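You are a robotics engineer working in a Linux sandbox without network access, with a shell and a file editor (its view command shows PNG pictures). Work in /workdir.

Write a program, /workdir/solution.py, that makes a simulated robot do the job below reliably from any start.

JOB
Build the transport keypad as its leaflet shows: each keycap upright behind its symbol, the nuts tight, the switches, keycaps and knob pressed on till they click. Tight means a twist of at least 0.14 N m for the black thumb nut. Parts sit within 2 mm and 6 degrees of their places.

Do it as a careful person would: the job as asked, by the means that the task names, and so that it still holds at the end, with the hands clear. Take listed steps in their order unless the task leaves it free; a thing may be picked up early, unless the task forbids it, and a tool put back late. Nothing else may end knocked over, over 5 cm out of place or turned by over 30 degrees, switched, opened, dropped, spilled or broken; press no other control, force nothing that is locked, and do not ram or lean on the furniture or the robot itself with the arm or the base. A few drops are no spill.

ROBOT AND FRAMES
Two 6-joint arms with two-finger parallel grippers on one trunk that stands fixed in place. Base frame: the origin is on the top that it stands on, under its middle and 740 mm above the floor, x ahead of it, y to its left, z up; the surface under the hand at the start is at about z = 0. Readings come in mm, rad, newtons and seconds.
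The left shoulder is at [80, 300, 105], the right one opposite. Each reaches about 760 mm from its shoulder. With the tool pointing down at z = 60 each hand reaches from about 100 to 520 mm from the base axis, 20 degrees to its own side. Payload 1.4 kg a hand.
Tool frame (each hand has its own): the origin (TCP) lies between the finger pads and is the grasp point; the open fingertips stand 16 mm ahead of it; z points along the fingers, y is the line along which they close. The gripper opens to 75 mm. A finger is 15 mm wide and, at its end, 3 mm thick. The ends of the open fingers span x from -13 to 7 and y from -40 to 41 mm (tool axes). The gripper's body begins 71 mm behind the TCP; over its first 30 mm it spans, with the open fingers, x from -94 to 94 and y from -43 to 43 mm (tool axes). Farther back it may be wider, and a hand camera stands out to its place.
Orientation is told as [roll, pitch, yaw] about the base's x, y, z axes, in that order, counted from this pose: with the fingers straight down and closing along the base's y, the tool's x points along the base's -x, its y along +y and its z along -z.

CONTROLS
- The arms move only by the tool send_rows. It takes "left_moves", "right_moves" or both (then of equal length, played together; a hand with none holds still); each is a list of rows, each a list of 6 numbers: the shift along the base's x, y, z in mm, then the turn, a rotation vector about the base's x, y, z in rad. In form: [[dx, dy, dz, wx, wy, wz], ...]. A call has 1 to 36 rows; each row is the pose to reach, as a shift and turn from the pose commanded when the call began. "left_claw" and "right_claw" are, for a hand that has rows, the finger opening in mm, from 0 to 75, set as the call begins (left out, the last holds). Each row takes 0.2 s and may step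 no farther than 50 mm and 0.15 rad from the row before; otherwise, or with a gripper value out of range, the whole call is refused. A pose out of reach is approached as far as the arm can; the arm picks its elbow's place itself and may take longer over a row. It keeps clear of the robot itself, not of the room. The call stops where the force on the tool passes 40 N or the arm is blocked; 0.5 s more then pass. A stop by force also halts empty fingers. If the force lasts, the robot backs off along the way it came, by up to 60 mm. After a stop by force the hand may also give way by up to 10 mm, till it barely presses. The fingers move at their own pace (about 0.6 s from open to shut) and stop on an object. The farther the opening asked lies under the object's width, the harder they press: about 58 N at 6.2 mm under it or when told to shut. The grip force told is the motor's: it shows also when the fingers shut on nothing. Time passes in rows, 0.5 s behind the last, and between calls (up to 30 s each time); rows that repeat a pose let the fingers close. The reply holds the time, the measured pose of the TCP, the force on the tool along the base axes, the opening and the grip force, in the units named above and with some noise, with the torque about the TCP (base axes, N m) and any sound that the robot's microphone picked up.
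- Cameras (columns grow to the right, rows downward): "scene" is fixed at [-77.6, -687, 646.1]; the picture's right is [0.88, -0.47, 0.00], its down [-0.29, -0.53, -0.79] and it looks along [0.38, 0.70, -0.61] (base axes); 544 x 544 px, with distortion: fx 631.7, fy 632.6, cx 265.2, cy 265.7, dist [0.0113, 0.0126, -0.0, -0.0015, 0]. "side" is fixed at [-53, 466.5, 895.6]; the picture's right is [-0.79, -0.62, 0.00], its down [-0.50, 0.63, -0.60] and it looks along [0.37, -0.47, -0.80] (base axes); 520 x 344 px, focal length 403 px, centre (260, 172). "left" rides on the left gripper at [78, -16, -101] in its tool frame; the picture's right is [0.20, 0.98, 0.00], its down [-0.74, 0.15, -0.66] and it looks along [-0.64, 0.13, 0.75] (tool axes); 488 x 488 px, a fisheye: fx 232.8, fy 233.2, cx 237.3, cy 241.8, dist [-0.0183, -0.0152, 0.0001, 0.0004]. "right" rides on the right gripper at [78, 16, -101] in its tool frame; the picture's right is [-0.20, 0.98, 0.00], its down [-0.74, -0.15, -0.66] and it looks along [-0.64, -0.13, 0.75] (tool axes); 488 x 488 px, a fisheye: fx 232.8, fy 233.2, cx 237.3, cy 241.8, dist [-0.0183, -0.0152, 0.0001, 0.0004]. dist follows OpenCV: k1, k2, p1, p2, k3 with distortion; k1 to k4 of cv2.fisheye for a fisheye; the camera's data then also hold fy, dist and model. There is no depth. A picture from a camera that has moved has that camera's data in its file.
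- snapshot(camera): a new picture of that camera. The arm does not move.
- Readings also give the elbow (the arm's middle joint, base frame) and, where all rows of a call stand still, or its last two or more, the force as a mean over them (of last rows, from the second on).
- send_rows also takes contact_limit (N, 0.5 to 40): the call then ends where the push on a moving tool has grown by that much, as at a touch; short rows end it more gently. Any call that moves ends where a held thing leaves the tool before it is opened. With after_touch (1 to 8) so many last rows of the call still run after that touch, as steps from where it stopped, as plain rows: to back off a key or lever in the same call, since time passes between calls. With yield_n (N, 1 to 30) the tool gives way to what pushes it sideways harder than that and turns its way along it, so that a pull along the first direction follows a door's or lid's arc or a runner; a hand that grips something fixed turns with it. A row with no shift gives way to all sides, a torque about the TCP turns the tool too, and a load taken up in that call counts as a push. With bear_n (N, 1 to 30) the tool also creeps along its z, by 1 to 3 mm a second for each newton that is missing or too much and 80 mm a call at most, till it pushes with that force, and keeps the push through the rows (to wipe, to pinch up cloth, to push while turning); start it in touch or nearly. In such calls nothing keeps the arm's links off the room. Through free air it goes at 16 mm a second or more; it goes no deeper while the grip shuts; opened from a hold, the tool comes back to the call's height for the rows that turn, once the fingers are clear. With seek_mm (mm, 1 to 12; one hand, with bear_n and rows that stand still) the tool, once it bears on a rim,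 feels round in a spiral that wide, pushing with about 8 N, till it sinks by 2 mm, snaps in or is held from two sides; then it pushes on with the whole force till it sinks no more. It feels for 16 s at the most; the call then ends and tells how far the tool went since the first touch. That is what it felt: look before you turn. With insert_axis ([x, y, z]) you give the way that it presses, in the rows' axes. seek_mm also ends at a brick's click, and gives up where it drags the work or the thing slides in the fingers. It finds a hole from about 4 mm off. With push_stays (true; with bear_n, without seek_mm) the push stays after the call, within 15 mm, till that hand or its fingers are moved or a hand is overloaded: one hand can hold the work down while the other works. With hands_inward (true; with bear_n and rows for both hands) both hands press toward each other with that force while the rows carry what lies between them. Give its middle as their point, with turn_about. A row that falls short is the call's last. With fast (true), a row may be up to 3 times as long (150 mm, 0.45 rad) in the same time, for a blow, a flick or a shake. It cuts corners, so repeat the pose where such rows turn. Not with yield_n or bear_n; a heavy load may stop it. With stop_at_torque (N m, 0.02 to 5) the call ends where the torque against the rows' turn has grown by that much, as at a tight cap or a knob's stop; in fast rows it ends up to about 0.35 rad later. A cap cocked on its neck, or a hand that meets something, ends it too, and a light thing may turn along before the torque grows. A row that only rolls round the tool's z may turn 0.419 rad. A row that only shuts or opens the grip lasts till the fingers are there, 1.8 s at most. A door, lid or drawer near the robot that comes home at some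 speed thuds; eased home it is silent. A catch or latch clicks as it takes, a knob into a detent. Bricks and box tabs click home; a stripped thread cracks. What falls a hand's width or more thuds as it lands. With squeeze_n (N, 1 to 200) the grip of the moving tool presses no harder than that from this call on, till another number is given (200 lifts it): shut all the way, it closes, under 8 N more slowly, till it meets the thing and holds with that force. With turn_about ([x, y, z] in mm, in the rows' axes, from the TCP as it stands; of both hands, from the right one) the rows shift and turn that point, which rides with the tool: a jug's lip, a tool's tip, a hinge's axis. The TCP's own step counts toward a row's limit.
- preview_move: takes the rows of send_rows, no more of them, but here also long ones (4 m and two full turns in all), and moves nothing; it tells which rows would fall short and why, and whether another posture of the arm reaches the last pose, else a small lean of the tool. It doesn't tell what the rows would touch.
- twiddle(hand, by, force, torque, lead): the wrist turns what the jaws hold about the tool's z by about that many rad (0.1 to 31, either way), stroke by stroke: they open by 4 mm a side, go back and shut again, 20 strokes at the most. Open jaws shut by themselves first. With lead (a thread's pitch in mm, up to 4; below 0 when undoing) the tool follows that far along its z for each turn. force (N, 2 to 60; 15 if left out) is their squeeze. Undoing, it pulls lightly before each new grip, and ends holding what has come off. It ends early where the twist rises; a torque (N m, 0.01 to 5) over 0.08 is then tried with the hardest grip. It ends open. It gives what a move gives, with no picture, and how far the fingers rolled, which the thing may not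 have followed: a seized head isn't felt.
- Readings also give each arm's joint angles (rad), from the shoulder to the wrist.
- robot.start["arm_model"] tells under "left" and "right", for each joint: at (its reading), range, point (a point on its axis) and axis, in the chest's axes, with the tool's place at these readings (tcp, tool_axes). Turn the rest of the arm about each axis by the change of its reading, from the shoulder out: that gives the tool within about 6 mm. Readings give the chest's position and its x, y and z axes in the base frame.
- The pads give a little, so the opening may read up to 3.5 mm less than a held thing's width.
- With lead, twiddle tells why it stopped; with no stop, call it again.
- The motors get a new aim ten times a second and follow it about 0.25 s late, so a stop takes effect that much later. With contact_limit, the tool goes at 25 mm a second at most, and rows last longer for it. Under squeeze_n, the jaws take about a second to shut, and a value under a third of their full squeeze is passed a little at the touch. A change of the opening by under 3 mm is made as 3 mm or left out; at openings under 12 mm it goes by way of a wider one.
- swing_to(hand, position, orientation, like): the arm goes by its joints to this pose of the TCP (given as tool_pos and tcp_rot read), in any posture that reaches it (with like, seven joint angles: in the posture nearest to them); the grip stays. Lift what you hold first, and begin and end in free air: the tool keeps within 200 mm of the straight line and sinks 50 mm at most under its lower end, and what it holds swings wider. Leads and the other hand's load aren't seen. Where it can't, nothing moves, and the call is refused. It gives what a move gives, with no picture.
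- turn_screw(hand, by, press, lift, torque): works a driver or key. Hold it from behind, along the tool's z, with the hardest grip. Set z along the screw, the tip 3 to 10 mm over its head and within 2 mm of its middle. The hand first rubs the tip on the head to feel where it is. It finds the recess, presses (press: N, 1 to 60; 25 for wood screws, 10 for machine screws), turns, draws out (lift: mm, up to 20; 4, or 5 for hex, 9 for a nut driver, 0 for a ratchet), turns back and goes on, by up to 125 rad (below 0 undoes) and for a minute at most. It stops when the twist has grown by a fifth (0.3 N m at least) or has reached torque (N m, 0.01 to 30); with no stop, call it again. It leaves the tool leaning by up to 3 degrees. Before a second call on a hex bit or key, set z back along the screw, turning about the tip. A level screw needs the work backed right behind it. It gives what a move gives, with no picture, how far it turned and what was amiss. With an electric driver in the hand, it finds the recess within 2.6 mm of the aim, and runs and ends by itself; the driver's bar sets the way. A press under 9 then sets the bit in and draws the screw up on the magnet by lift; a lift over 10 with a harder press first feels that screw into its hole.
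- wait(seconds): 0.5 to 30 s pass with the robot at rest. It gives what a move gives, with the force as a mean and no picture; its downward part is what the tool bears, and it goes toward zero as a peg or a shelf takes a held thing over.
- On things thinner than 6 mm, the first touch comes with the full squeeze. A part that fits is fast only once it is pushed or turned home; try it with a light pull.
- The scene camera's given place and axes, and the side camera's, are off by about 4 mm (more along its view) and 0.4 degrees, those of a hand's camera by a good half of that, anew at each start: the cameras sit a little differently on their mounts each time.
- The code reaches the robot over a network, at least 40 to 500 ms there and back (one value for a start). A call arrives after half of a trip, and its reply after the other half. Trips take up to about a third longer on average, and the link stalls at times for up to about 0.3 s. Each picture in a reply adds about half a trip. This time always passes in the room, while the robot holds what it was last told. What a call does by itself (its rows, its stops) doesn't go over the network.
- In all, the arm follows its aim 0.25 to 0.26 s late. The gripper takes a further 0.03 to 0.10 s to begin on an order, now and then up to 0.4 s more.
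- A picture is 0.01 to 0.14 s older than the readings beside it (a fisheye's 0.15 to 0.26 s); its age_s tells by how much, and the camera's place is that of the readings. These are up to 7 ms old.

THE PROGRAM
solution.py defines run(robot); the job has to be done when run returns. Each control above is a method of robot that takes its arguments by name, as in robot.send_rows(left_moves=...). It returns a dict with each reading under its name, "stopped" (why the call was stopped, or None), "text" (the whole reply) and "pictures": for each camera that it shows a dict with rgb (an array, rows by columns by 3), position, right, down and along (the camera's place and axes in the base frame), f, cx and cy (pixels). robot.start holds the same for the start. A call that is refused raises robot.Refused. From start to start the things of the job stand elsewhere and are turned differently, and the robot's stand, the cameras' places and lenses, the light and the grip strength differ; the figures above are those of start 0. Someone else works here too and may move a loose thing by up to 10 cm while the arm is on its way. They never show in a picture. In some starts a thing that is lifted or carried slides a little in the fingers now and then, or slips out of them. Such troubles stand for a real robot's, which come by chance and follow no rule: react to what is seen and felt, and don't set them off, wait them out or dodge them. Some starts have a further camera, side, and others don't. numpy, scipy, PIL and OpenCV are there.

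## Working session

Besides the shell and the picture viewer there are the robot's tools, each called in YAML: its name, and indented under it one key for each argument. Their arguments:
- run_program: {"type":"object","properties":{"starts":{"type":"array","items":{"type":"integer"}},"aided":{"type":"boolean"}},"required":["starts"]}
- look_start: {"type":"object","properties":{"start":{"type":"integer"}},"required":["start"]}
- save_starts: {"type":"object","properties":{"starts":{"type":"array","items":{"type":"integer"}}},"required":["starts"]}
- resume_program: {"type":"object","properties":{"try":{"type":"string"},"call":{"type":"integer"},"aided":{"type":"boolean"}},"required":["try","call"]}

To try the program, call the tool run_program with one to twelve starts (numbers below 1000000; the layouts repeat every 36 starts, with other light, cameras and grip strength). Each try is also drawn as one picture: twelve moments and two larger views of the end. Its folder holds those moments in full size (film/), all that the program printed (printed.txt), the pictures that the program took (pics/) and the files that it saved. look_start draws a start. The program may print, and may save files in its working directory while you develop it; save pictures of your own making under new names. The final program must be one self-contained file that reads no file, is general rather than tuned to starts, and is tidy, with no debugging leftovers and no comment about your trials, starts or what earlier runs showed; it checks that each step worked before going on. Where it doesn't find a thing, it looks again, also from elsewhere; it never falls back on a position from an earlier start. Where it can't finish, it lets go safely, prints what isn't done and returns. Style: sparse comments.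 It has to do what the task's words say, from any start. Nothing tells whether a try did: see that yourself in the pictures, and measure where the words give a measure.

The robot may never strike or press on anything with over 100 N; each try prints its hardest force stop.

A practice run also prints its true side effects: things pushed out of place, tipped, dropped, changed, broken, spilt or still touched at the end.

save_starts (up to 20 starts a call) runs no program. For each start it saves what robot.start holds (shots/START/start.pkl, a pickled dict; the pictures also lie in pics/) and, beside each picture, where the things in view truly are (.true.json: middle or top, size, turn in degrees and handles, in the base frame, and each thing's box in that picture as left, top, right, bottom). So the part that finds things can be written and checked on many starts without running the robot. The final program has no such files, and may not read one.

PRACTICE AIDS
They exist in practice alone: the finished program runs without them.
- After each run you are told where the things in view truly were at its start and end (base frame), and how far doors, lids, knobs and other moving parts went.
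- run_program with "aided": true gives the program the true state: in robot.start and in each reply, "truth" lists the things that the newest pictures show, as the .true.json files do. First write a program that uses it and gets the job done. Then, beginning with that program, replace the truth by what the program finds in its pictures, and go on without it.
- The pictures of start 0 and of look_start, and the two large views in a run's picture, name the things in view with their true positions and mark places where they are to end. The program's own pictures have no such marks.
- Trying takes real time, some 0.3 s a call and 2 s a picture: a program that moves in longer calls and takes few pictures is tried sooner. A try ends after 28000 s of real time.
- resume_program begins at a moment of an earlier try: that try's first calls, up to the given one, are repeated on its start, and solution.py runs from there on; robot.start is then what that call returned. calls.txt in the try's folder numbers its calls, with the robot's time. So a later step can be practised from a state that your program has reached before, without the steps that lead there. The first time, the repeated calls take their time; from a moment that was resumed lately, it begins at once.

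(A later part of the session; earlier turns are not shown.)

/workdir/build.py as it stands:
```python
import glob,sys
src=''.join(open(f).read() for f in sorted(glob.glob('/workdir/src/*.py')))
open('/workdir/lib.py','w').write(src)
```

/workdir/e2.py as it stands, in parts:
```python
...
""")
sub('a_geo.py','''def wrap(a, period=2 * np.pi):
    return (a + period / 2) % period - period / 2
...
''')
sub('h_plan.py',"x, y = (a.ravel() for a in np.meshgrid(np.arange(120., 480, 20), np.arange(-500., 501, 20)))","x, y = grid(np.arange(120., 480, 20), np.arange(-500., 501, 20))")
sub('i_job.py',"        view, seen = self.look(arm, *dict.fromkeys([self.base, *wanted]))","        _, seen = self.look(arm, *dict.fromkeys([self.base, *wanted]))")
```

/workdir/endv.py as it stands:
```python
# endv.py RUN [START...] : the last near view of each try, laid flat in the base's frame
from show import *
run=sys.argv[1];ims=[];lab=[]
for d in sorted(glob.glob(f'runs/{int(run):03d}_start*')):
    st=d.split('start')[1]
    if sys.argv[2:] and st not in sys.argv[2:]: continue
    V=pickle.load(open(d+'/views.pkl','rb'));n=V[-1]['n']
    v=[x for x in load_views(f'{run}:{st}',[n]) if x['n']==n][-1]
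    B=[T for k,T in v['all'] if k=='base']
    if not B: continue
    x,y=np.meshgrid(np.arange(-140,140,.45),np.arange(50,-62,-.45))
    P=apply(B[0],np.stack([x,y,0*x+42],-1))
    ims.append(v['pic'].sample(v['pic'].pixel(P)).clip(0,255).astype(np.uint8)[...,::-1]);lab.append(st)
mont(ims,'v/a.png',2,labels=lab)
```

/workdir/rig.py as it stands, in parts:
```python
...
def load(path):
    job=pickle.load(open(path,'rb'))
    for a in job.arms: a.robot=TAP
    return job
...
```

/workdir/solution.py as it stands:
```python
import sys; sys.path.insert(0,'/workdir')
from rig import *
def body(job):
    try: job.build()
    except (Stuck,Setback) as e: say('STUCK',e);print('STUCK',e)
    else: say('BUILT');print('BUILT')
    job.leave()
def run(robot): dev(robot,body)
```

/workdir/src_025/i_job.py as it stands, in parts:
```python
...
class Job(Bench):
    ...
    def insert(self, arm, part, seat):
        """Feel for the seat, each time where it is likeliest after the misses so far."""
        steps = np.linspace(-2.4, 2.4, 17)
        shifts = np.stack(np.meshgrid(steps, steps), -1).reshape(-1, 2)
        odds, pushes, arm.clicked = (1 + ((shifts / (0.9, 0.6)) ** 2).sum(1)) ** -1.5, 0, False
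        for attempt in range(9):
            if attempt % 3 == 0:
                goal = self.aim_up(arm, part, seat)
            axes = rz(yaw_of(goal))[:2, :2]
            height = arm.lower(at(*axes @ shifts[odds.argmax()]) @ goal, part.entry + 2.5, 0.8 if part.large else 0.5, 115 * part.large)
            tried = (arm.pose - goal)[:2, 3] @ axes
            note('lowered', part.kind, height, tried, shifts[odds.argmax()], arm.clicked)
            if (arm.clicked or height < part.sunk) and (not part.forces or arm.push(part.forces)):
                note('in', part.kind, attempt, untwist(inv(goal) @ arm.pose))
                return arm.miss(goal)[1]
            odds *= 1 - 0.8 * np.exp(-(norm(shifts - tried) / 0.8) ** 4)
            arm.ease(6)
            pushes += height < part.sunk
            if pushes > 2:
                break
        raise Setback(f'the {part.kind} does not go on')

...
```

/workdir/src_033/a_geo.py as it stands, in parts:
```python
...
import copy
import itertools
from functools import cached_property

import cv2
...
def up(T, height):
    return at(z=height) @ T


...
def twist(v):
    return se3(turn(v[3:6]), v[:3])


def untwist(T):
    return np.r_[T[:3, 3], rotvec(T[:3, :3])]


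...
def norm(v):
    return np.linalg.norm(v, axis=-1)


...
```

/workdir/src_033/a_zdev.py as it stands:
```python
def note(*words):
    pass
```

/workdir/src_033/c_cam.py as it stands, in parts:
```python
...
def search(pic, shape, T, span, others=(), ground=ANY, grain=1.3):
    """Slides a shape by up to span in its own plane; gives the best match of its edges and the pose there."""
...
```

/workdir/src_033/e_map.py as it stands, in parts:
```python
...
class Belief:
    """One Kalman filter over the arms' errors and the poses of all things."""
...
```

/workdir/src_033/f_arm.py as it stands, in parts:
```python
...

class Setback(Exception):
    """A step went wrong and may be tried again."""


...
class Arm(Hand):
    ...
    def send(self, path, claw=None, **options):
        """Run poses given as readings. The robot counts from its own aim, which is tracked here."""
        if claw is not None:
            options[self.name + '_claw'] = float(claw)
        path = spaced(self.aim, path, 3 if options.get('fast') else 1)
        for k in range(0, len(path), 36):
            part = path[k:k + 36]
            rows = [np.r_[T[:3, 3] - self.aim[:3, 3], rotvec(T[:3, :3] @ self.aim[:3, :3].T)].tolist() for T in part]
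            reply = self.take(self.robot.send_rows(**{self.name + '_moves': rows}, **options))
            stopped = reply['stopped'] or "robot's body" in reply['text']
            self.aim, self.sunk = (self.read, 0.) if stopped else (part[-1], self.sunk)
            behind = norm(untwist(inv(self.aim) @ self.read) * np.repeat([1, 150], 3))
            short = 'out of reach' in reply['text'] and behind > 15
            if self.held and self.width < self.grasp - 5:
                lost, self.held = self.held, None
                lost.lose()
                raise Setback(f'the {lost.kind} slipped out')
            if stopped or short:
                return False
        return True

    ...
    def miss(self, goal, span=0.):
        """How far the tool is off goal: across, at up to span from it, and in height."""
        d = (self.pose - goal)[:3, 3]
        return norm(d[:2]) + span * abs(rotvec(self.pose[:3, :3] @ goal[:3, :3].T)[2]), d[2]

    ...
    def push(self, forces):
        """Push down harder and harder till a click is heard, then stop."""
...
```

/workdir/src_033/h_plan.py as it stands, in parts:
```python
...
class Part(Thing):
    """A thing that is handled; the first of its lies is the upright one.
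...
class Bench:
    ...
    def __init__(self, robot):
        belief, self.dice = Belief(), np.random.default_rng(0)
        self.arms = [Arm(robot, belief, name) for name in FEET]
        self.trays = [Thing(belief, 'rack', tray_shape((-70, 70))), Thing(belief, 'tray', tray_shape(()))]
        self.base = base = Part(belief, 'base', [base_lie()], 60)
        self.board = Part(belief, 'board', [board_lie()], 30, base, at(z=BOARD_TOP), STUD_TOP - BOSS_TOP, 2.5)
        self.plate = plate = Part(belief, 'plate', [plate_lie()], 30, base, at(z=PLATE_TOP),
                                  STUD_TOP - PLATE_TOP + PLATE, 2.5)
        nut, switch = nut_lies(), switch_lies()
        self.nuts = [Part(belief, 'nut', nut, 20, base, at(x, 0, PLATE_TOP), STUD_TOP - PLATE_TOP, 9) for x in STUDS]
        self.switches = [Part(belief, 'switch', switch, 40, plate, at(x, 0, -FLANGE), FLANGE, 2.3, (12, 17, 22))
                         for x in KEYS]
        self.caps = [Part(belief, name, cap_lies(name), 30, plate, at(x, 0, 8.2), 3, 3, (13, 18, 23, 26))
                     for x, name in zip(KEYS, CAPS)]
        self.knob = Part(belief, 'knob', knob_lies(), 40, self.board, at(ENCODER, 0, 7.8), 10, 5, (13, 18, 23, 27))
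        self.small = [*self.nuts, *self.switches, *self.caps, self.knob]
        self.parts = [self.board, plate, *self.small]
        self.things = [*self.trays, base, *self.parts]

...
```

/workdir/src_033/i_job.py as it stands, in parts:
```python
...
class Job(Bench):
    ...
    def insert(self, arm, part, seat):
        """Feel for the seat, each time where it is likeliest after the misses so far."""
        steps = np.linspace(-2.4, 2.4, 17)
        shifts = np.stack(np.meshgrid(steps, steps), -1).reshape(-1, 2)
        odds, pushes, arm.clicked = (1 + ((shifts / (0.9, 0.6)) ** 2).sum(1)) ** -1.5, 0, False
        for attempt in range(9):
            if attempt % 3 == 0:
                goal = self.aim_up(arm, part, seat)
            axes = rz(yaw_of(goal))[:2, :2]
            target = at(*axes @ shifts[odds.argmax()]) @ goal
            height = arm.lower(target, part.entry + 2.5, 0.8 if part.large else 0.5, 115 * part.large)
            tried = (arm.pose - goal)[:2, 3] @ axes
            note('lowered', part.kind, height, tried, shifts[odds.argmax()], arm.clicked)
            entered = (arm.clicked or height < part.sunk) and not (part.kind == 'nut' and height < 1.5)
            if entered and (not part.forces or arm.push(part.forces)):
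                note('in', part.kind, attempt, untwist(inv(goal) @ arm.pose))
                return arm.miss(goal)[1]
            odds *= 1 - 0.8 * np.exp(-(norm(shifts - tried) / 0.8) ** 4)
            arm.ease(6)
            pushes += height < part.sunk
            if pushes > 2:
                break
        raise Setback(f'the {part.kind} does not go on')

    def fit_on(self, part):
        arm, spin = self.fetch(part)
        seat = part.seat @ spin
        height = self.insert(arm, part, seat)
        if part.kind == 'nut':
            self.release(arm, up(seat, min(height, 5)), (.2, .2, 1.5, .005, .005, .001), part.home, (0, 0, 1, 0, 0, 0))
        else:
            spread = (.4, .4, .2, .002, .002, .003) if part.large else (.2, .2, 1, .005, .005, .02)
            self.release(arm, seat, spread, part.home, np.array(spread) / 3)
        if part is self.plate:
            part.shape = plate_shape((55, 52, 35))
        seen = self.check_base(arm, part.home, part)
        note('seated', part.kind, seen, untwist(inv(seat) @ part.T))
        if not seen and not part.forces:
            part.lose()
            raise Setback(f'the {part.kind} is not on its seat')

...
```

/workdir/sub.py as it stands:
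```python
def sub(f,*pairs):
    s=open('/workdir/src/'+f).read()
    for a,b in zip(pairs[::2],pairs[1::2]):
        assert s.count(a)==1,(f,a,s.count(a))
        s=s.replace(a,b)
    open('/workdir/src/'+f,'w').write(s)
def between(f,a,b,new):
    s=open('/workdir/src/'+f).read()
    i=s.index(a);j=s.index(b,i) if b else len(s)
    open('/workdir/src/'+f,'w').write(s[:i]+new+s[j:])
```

```bash
cd /workdir && cp -r src src_034 && cat > e4.py <<'E'
from sub import sub
sub('a_geo.py', "import itertools\n", "import itertools\nimport re\n")
sub('h_plan.py', "Part(belief, 'nut', nut, 20,", "Part(belief, 'nut', nut, 45,")
sub('i_job.py',
"""            entered = (arm.clicked or height < part.sunk) and not (part.kind == 'nut' and height < 1.5)
            if entered and (not part.forces or arm.push(part.forces)):
                note('in', part.kind, attempt, untwist(inv(goal) @ arm.pose))
                return arm.miss(goal)[1]
""",
"""            if (arm.clicked or height < part.sunk) and (not part.forces or arm.push(part.forces)):
                note('in', part.kind, attempt, untwist(inv(goal) @ arm.pose))
                return
""",
"""        height = self.insert(arm, part, seat)
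""", """        self.insert(arm, part, seat)
""",
"up(seat, min(height, 5))", "up(seat, 5)")
sub('f_arm.py',
"""            stopped = reply['stopped'] or "robot's body" in reply['text']
            self.aim, self.sunk = (self.read, 0.) if stopped else (part[-1], self.sunk)
""",
"""            barred = re.search(r"row (\\d+): the arm would meet the robot's body; short by ([\\d.]+)", reply['text'])
            self.aim, self.sunk = (self.read, 0.) if reply['stopped'] else (part[-1], self.sunk)
            if barred and not reply['stopped']:
                self.aim = toward(part[int(barred[1]) - 1], self.read, float(barred[2]))
""",
"            if stopped or short:\n", "            if reply['stopped'] or barred or short:\n",
"""class Setback(Exception):""",
"""def toward(start, end, distance):
    way = untwist(inv(start) @ end)
    return start @ twist(way * min((distance + 0.5) / (norm(way[:3]) + 0.5), 1))


class Setback(Exception):""")
E
python3 e4.py && grep -n "def way\|[^_]way(" src/*.py | head -3; python3 - <<'E'
import pickle,glob,re,collections
C=collections.Counter()
for d in glob.glob('/workdir/runs/0[23][0-9]_start*'):
    try: c=pickle.load(open(d+'/calls.pkl','rb'))
    except Exception: continue
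    for x in c:
        t=x[2].get('text','') if isinstance(x[2],dict) else ''
        m=re.search(r'out of reach.*',t)
        if m: C[re.sub(r'[\d.]+','#',m.group(0))[:200]]+=1
for k,v in C.most_common(30): print(v,k)
E
```

```text
src/h_plan.py:27:def way(T, width, cost=0., spare=SPARE):
src/h_plan.py:33:    return [way(down(z=tips + TIP, yaw=k * np.pi / 2), width) for k in range(max(4 // turns, 1))]
src/h_plan.py:38:    return [way(at(x, 0, -depth, yaw) @ se3(ry(pitch * DEG), (0, 0, 0)) @ down(z=TIP), width,
27 out of reach, approached as far as the arm can: row # (row #: the arm would meet the robot's body; short by # mm and # rad)
3 out of reach, approached as far as the arm can: row # (row #: joint # at its end (# is at the shoulder); short by # mm and # rad)
```

```bash
cd /workdir && python3 - <<'E'
import pickle,glob,re,numpy as np
np.set_printoptions(precision=1,suppress=True,linewidth=200)
for d in glob.glob('/workdir/runs/0[0-9][0-9]_start*'):
    try: c=pickle.load(open(d+'/calls.pkl','rb'))
    except Exception: continue
    prev={}
    for i,x in enumerate(c):
        r=x[2]
        if not isinstance(r,dict): continue
        t=r.get('text','')
        m=re.search(r'out of reach.*',t)
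        if m and "robot's body" not in m.group(0) and x[0]=='send_rows':
            h='left' if 'left_moves' in x[1] else 'right'
            rows=np.array(x[1][h+'_moves'])
            print(d[-12:],i,len(rows),rows[-1][:3],np.array(r[h+'_tool_pos'])-prev.get(h,0),m.group(0)[48:200])
        for h in('left','right'):
            if h+'_tool_pos' in r: prev[h]=np.array(r[h+'_tool_pos'])
E
```

```text
s/008_start0 42 10 [177.5 -29.  -64.7] [169.3 -25.7 -63.3] row 8 (row 8: joint 4 at its end (1 is at the shoulder); short by 6.0 mm and 0.017 rad)
s/008_start0 52 8 [ 0.5  0.5 44.7] [-3.1  0.6 12.6] row 4 (row 4: joint 4 at its end (1 is at the shoulder); short by 11.0 mm and 0.0 rad)
017_start226 526 1 [-0.6 -0.6 -0.4] [ 0.1 -0.1  0. ] row 1 (row 1: joint 6 at its end (1 is at the shoulder); short by 2.0 mm and 0.105 rad)
017_start227 308 1 [-2.3  1.7  3. ] [-0.6  0.1 -0.8] row 1 (row 1: joint 4 at its end (1 is at the shoulder); short by 5.0 mm and 0.035 rad)
017_start227 309 1 [-2.2  1.6  4.2] [-0.3 -0.2  0.2] row 1 (row 1: joint 4 at its end (1 is at the shoulder); short by 5.0 mm and 0.035 rad)
017_start227 310 1 [-2.   1.8  4.1] [-0.8  1.4 -0.2] row 1 (row 1: joint 4 at its end (1 is at the shoulder); short by 4.0 mm and 0.035 rad)
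017_start227 311 1 [ 3.  -3.8 -2.6] [ 0.2  0.3 -0.4] row 1 (row 1: joint 4 at its end (1 is at the shoulder); short by 5.0 mm and 0.035 rad)
017_start227 312 1 [ 4.4 -5.6 -4.7] [-1.  -0.5 -0.2] row 1 (row 1: joint 4 at its end (1 is at the shoulder); short by 7.0 mm and 0.035 rad)
017_start227 313 1 [ 4.4 -5.8 -9.5] [ 0.2 -0.1 -0.2] row 1 (row 1: joint 4 at its end (1 is at the shoulder); short by 7.0 mm and 0.017 rad)
017_start227 319 9 [-31.1  14.6  80.9] [-1.  -1.6 11.5] row 2 (row 2: joint 4 at its end (1 is at the shoulder); short by 5.0 mm and 0.0 rad)
017_start227 325 1 [-1.4  2.9 -5. ] [0.2 0.1 0.3] row 1 (row 1: joint 4 at its end (1 is at the shoulder); short by 4.0 mm and 0.035 rad)
017_start227 326 1 [-1.8  3.1 -5.8] [ 0.1  0.3 -0.3] row 1 (row 1: joint 4 at its end (1 is at the shoulder); short by 3.0 mm and 0.035 rad)
017_start227 329 1 [-3.3  3.3  1.8] [-0.5 -0.4  0.1] row 1 (row 1: joint 4 at its end (1 is at the shoulder); short by 4.0 mm and 0.035 rad)
017_start227 332 1 [ 2.  -2.7 -2.4] [-0.3 -0.2 -0.3] row 1 (row 1: joint 4 at its end (1 is at the shoulder); short by 4.0 mm and 0.035 rad)
017_start227 344 3 [ 9.4 -8.5 -6.8] [ 0.1  0.  -0.1] row 1 (row 1: joint 4 at its end (1 is at the shoulder); short by 9.0 mm and 0.017 rad)
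017_start227 345 3 [ 9.1 -8.2 -6.3] [ 0.1  0.  -0.2] row 1 (row 1: joint 4 at its end (1 is at the shoulder); short by 10.0 mm and 0.017 rad)
017_start227 346 3 [ 9.  -8.2 -6.3] [ 0.1 -0.1 -0.1] row 1 (row 1: joint 4 at its end (1 is at the shoulder); short by 9.0 mm and 0.017 rad)
017_start227 347 3 [ 8.9 -8.1 -6.2] [ 0.1 -0.1  0. ] row 1 (row 1: joint 4 at its end (1 is at the shoulder); short by 9.0 mm and 0.0 rad)
017_start227 348 3 [ 8.8 -8.  -6.2] [ 0.1 -0.1 -0.1] row 1 (row 1: joint 4 at its end (1 is at the shoulder); short by 9.0 mm and 0.0 rad)
017_start227 349 3 [ 8.8 -7.9 -6.1] [ 0.1 -0.3 -0.2] row 1 (row 1: joint 4 at its end (1 is at the shoulder); short by 5.0 mm and 0.0 rad)
017_start227 365 4 [  6.3 -10.7  -8.8] [-0.9  0.7  0.3] row 1 (row 1: joint 4 at its end (1 is at the shoulder); short by 15.0 mm and 0.017 rad)
017_start227 366 4 [  6.4 -11.1  -8.5] [-0.2 -0.1 -0.9] row 1 (row 1: joint 4 at its end (1 is at the shoulder); short by 11.0 mm and 0.017 rad)
017_start227 367 4 [  6.5 -11.   -7.8] [ 0.6 -0.6 -1.8] row 1 (row 1: joint 4 at its end (1 is at the shoulder); short by 11.0 mm and 0.017 rad)
017_start227 368 4 [  5.7 -10.3  -6. ] [-0.1 -0.4 -0.3] row 1 (row 1: joint 4 at its end (1 is at the shoulder); short by 12.0 mm and 0.017 rad)
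017_start227 369 4 [  5.5 -10.2  -5.7] [ 0.4 -0.6 -1.3] row 1 (row 1: joint 4 at its end (1 is at the shoulder); short by 12.0 mm and 0.017 rad)
017_start227 370 4 [ 5.1 -9.6 -4.4] [-0.2 -0.5  0.7] row 1 (row 1: joint 4 at its end (1 is at the shoulder); short by 11.0 mm and 0.0 rad)
017_start227 371 4 [ 2.2 -6.4 -1.5] [ 0.  -0.9 -0.5] row 1 (row 1: joint 4 at its end (1 is at the shoulder); short by 11.0 mm and 0.0 rad)
017_start227 372 4 [ 3.3 -7.2 -3.5] [ 0.1 -0.5  0.3] row 1 (row 1: joint 4 at its end (1 is at the shoulder); short by 10.0 mm and 0.0 rad)
017_start227 373 4 [ 6.3 -9.4 -6.3] [ 0.1 -0.3  0. ] row 1 (row 1: joint 4 at its end (1 is at the shoulder); short by 7.0 mm and 0.0 rad)
017_start227 533 4 [  9.1 -10.3  -9.9] [ 0.2 -0.2  0.2] row 1 (row 1: joint 4 at its end (1 is at the shoulder); short by 9.0 mm and 0.0 rad)
017_start227 534 4 [  8.5  -9.7 -10. ] [ 1.2 -1.3 -0.7] row 1 (row 1: joint 4 at its end (1 is at the shoulder); short by 12.0 mm and 0.0 rad)
017_start227 535 4 [ 7.3 -8.4 -9.3] [ 0.9 -2.  -2.8] row 1 (row 1: joint 4 at its end (1 is at the shoulder); short by 9.0 mm and 0.017 rad)
017_start227 536 4 [ 6.4 -6.4 -6.5] [ 0.7 -0.3  0.5] row 1 (row 1: joint 4 at its end (1 is at the shoulder); short by 5.0 mm and 0.0 rad)
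017_start227 558 6 [-1.2  1.6  3.4] [0.2 0.  1.2] row 1 (row 1: joint 4 at its end (1 is at the shoulder); short by 5.0 mm and 0.0 rad)
017_start227 559 4 [ 15.1 -13.  -10.9] [ 0.9 -0.8 -0.6] row 1 (row 1: joint 4 at its end (1 is at the shoulder); short by 12.0 mm and 0.0 rad)
017_start227 560 4 [ 14.1 -12.3 -10.3] [-3.3  3.6  2.4] row 1 (row 1: joint 4 at its end (1 is at the shoulder); short by 8.0 mm and 0.0 rad)
022_start289 173 36 [-180.8  -30.6   92.9] [-91.8 -56.8  50.6] row 20 (row 20: joint 4 at its end (1 is at the shoulder); short by 28.0 mm and 0.0 rad)
022_start289 174 36 [-101.6  -54.1    2. ] [-3.6  1.8 -0.7] row 1 (row 1: joint 4 at its end (1 is at the shoulder); short by 34.0 mm and 0.017 rad)
022_start289 175 36 [-98.1 -54.8   2.1] [-4.5  2.1 -1.8] row 1 (row 1: joint 4 at its end (1 is at the shoulder); short by 37.0 mm and 0.017 rad)
```

```bash
cd /workdir && cat > e5.py <<'E'
from sub import sub, between
between('f_arm.py', "            barred = re.search(", "            if self.held and self.width",
"""            short = re.search(r'row (\\d+): [^;]*; short by ([\\d.]+)', reply['text'])
            if reply['stopped']:
                self.aim, self.sunk = self.read, 0.
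            else:
                self.aim = toward(part[int(short[1]) - 1], self.read, float(short[2])) if short else part[-1]
""")
sub('f_arm.py', "if reply['stopped'] or barred or short:", "if reply['stopped'] or short:",
"""    way = untwist(inv(start) @ end)
    return start @ twist(way * min((distance + 0.5) / (norm(way[:3]) + 0.5), 1))
""", """    step = untwist(inv(start) @ end)
    return start @ twist(step * min((distance + 0.5) / (norm(step[:3]) + 0.5), 1))
""")
E
python3 e5.py && sed -n 52,100p src/f_arm.py && python3 build.py && python3 final.py && cat rp.py | head -40
```

```text
    return poses


def toward(start, end, distance):
    step = untwist(inv(start) @ end)
    return start @ twist(step * min((distance + 0.5) / (norm(step[:3]) + 0.5), 1))


class Setback(Exception):
    """A step went wrong and may be tried again."""


class Stuck(Exception):
    """The job can't go on."""


class Arm(Hand):
    def __init__(self, robot, belief, name):
        super().__init__(belief, name, robot.start)
        self.robot, self.aim, self.sunk, self.reply = robot, self.read, 0., robot.start
        self.held, self.grasp, self.clicked, self.cast, self.failures = None, 0., False, np.zeros(3), []

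    def take(self, reply):
        self.reply, self.width = reply, reply[self.name + '_width']
        self.clicked |= 'snap' in (reply.get('heard') or '')
        self.follow(self.reading(reply))
        return reply

    def send(self, path, claw=None, **options):
        """Run poses given as readings. The robot counts from its own aim, which is tracked here."""
        if claw is not None:
            options[self.name + '_claw'] = float(claw)
        path = spaced(self.aim, path, 3 if options.get('fast') else 1)
        for k in range(0, len(path), 36):
            part = path[k:k + 36]
            rows = [np.r_[T[:3, 3] - self.aim[:3, 3], rotvec(T[:3, :3] @ self.aim[:3, :3].T)].tolist() for T in part]
            reply = self.take(self.robot.send_rows(**{self.name + '_moves': rows}, **options))
            short = re.search(r'row (\d+): [^;]*; short by ([\d.]+)', reply['text'])
            if reply['stopped']:
                self.aim, self.sunk = self.read, 0.
            else:
                self.aim = toward(part[int(short[1]) - 1], self.read, float(short[2])) if short else part[-1]
            if self.held and self.width < self.grasp - 5:
                lost, self.held = self.held, None
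                lost.lose()
                raise Setback(f'the {lost.kind} slipped out')
            if reply['stopped'] or short:
                return False
        return True
2013 lines 96413 chars; longer than 120: 0 130: 0 max 120
# rp.py RUN START... : replay the survey's pictures through the present code; logs in /tmp/rp/START/out.txt
import rig
from rig import *
from show import load_views,run_dir
from ev import compare
class FR: Refused=Exception
first=True
def replay(run,st):
    global first
    V=[v for v in load_views(f'{run}:{st}')];r=FR();r.start=pickle.load(open(run_dir(f'{run}:{st}')+'/calls.pkl','rb'))[0][2]
    os.makedirs(f'/tmp/rp/{st}',exist_ok=True);os.chdir(f'/tmp/rp/{st}');rig.VIEWS.clear()
    if first: tap(r);first=False
    else: rig.TAP=Tap(r)
    job=Job(r);V=[v for k,v in enumerate(V) if k not in(0,4)][:18];t0=time.process_time()
    def picture(arm):
        v=V.pop(0);assert v['name']==arm.name;arm.follow(v['read']);arm.play=v['play'];arm.width=v['width'];rig.TAP.n=v['n'];return v['pic']
    def visit(point,roll=0,arms=None):
        if not V: raise StopIteration
        return View(job.arms[V[0]['name']=='right'],job.things)
    Arm.picture=picture;Arm.move=lambda *a,**k:None;job.visit=visit
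    try: job.survey()
    except StopIteration: pass
    print(st,st%36,compare(st,[(t.kind,t.T) for t in job.things[2:]]),'%.0fs'%(time.process_time()-t0),flush=True)
    del job.visit;save('job',job);finish(job);return job
if __name__=='__main__':
    for st in sys.argv[2:]: replay(int(sys.argv[1]),int(st))
```

```bash
cd /workdir && cat > t74.py <<'E'
import pickle,numpy as np,keypad as K
c=pickle.load(open('runs/034_start516/calls.pkl','rb'))
class R:
    start=c[939][2]
    def send_rows(s,**k): s.k=k; return c[940][2]
r=R();arm=K.Arm(r,K.Belief(),'right')
arm.aim=K.up(arm.read,-35)
path=[K.up(arm.aim,-3*k) for k in (1,2,3,4)]
print(arm.send(path), (arm.aim-arm.read)[:3,3], (arm.aim-path[1])[:3,3])
E
python3 t74.py; (time python3 rp.py 25 363) 2>&1 | tail -5; python3 endv.py 34
```

```text
363 3 shift L[2. 5.] R[-1. -3.] [] 36s

real	0m38.266s
user	0m37.495s
sys	0m0.745sTraceback (most recent call last):
  File "/workdir/t74.py", line 6, in <module>
    r=R();arm=K.Arm(r,K.Belief(),'right')
              ~~~~~^^^^^^^^^^^^^^^^^^^^^^
  File "/workdir/keypad.py", line 737, in __init__
    super().__init__(belief, name, robot.start)
    ~~~~~~~~~~~~~~~~^^^^^^^^^^^^^^^^^^^^^^^^^^^
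  File "/workdir/keypad.py", line 601, in __init__
    lens = inv(self.read) @ Picture(start['pictures'][name]).T
                                    ~~~~~^^^^^^^^^^^^
KeyError: 'pictures'
```

```bash
cd /workdir && sed -i "s/start=c\[939\]\[2\]/start=c[0][2]/; s/^arm.aim=K.up(arm.read,-35)/arm.take(c[939][2]);arm.aim=K.up(arm.read,-35)/" t74.py && python3 t74.py; cat endv.py | head -20; ls -la v/a.png v/b.png
```

```text
False [  0.27394906   0.54789813 -36.3439091 ] [-0.02605094 -0.05210187  3.4560909 ]
# endv.py RUN [START...] : the last near view of each try, laid flat in the base's frame
from show import *
run=sys.argv[1];ims=[];lab=[]
for d in sorted(glob.glob(f'runs/{int(run):03d}_start*')):
    st=d.split('start')[1]
    if sys.argv[2:] and st not in sys.argv[2:]: continue
    V=pickle.load(open(d+'/views.pkl','rb'));n=V[-1]['n']
    v=[x for x in load_views(f'{run}:{st}',[n]) if x['n']==n][-1]
    B=[T for k,T in v['all'] if k=='base']
    if not B: continue
    x,y=np.meshgrid(np.arange(-140,140,.45),np.arange(50,-62,-.45))
    P=apply(B[0],np.stack([x,y,0*x+42],-1))
    ims.append(v['pic'].sample(v['pic'].pixel(P)).clip(0,255).astype(np.uint8)[...,::-1]);lab.append(st)
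mont(ims,'v/a.png',2,labels=lab)
-rw-r--r-- 1 agent agent 1602262 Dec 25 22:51 v/a.png
-rw-r--r-- 1 agent agent 2317709 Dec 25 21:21 v/b.png
```

View /workdir/v/a.png

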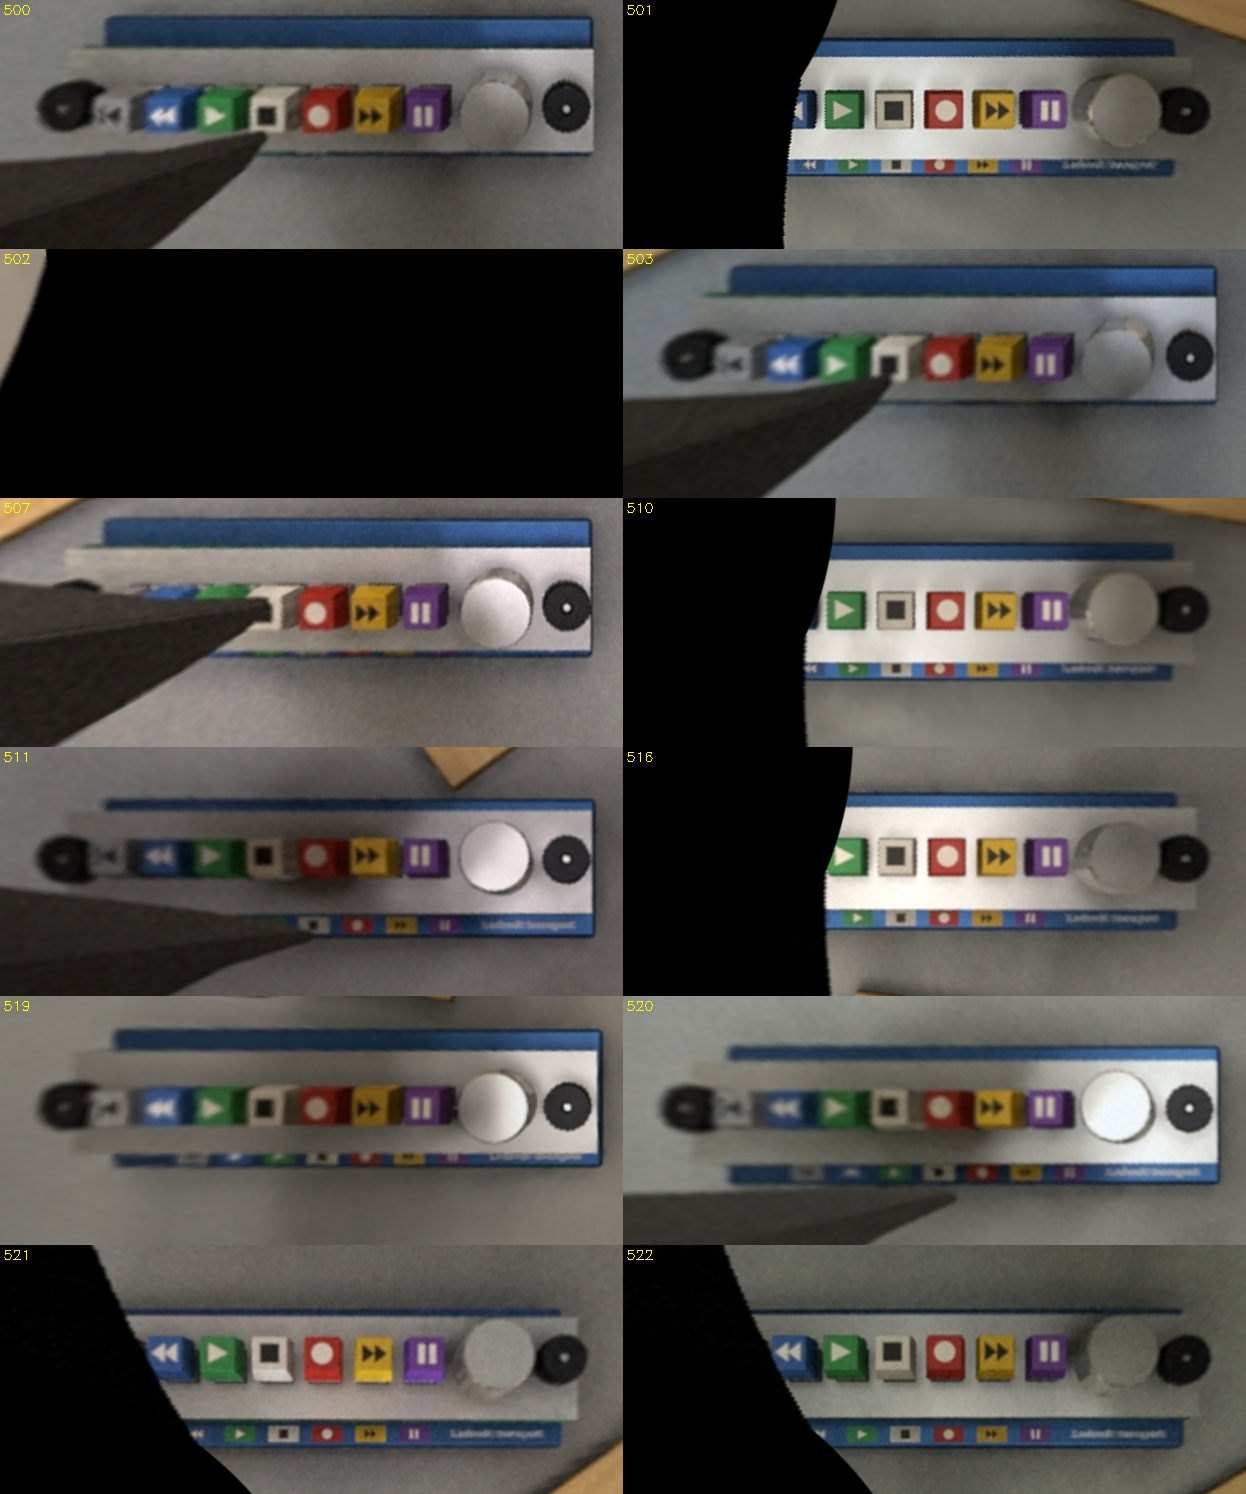

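```bash
cd /workdir && python3 build.py && python3 final.py && cp keypad.py solution.py && cp keypad.py keypad_035.py && cp -r src src_035 && grep -n "open(\|pickle\|note(" solution.py
```

```text
2013 lines 96413 chars; longer than 120: 0 130: 0 max 120
```

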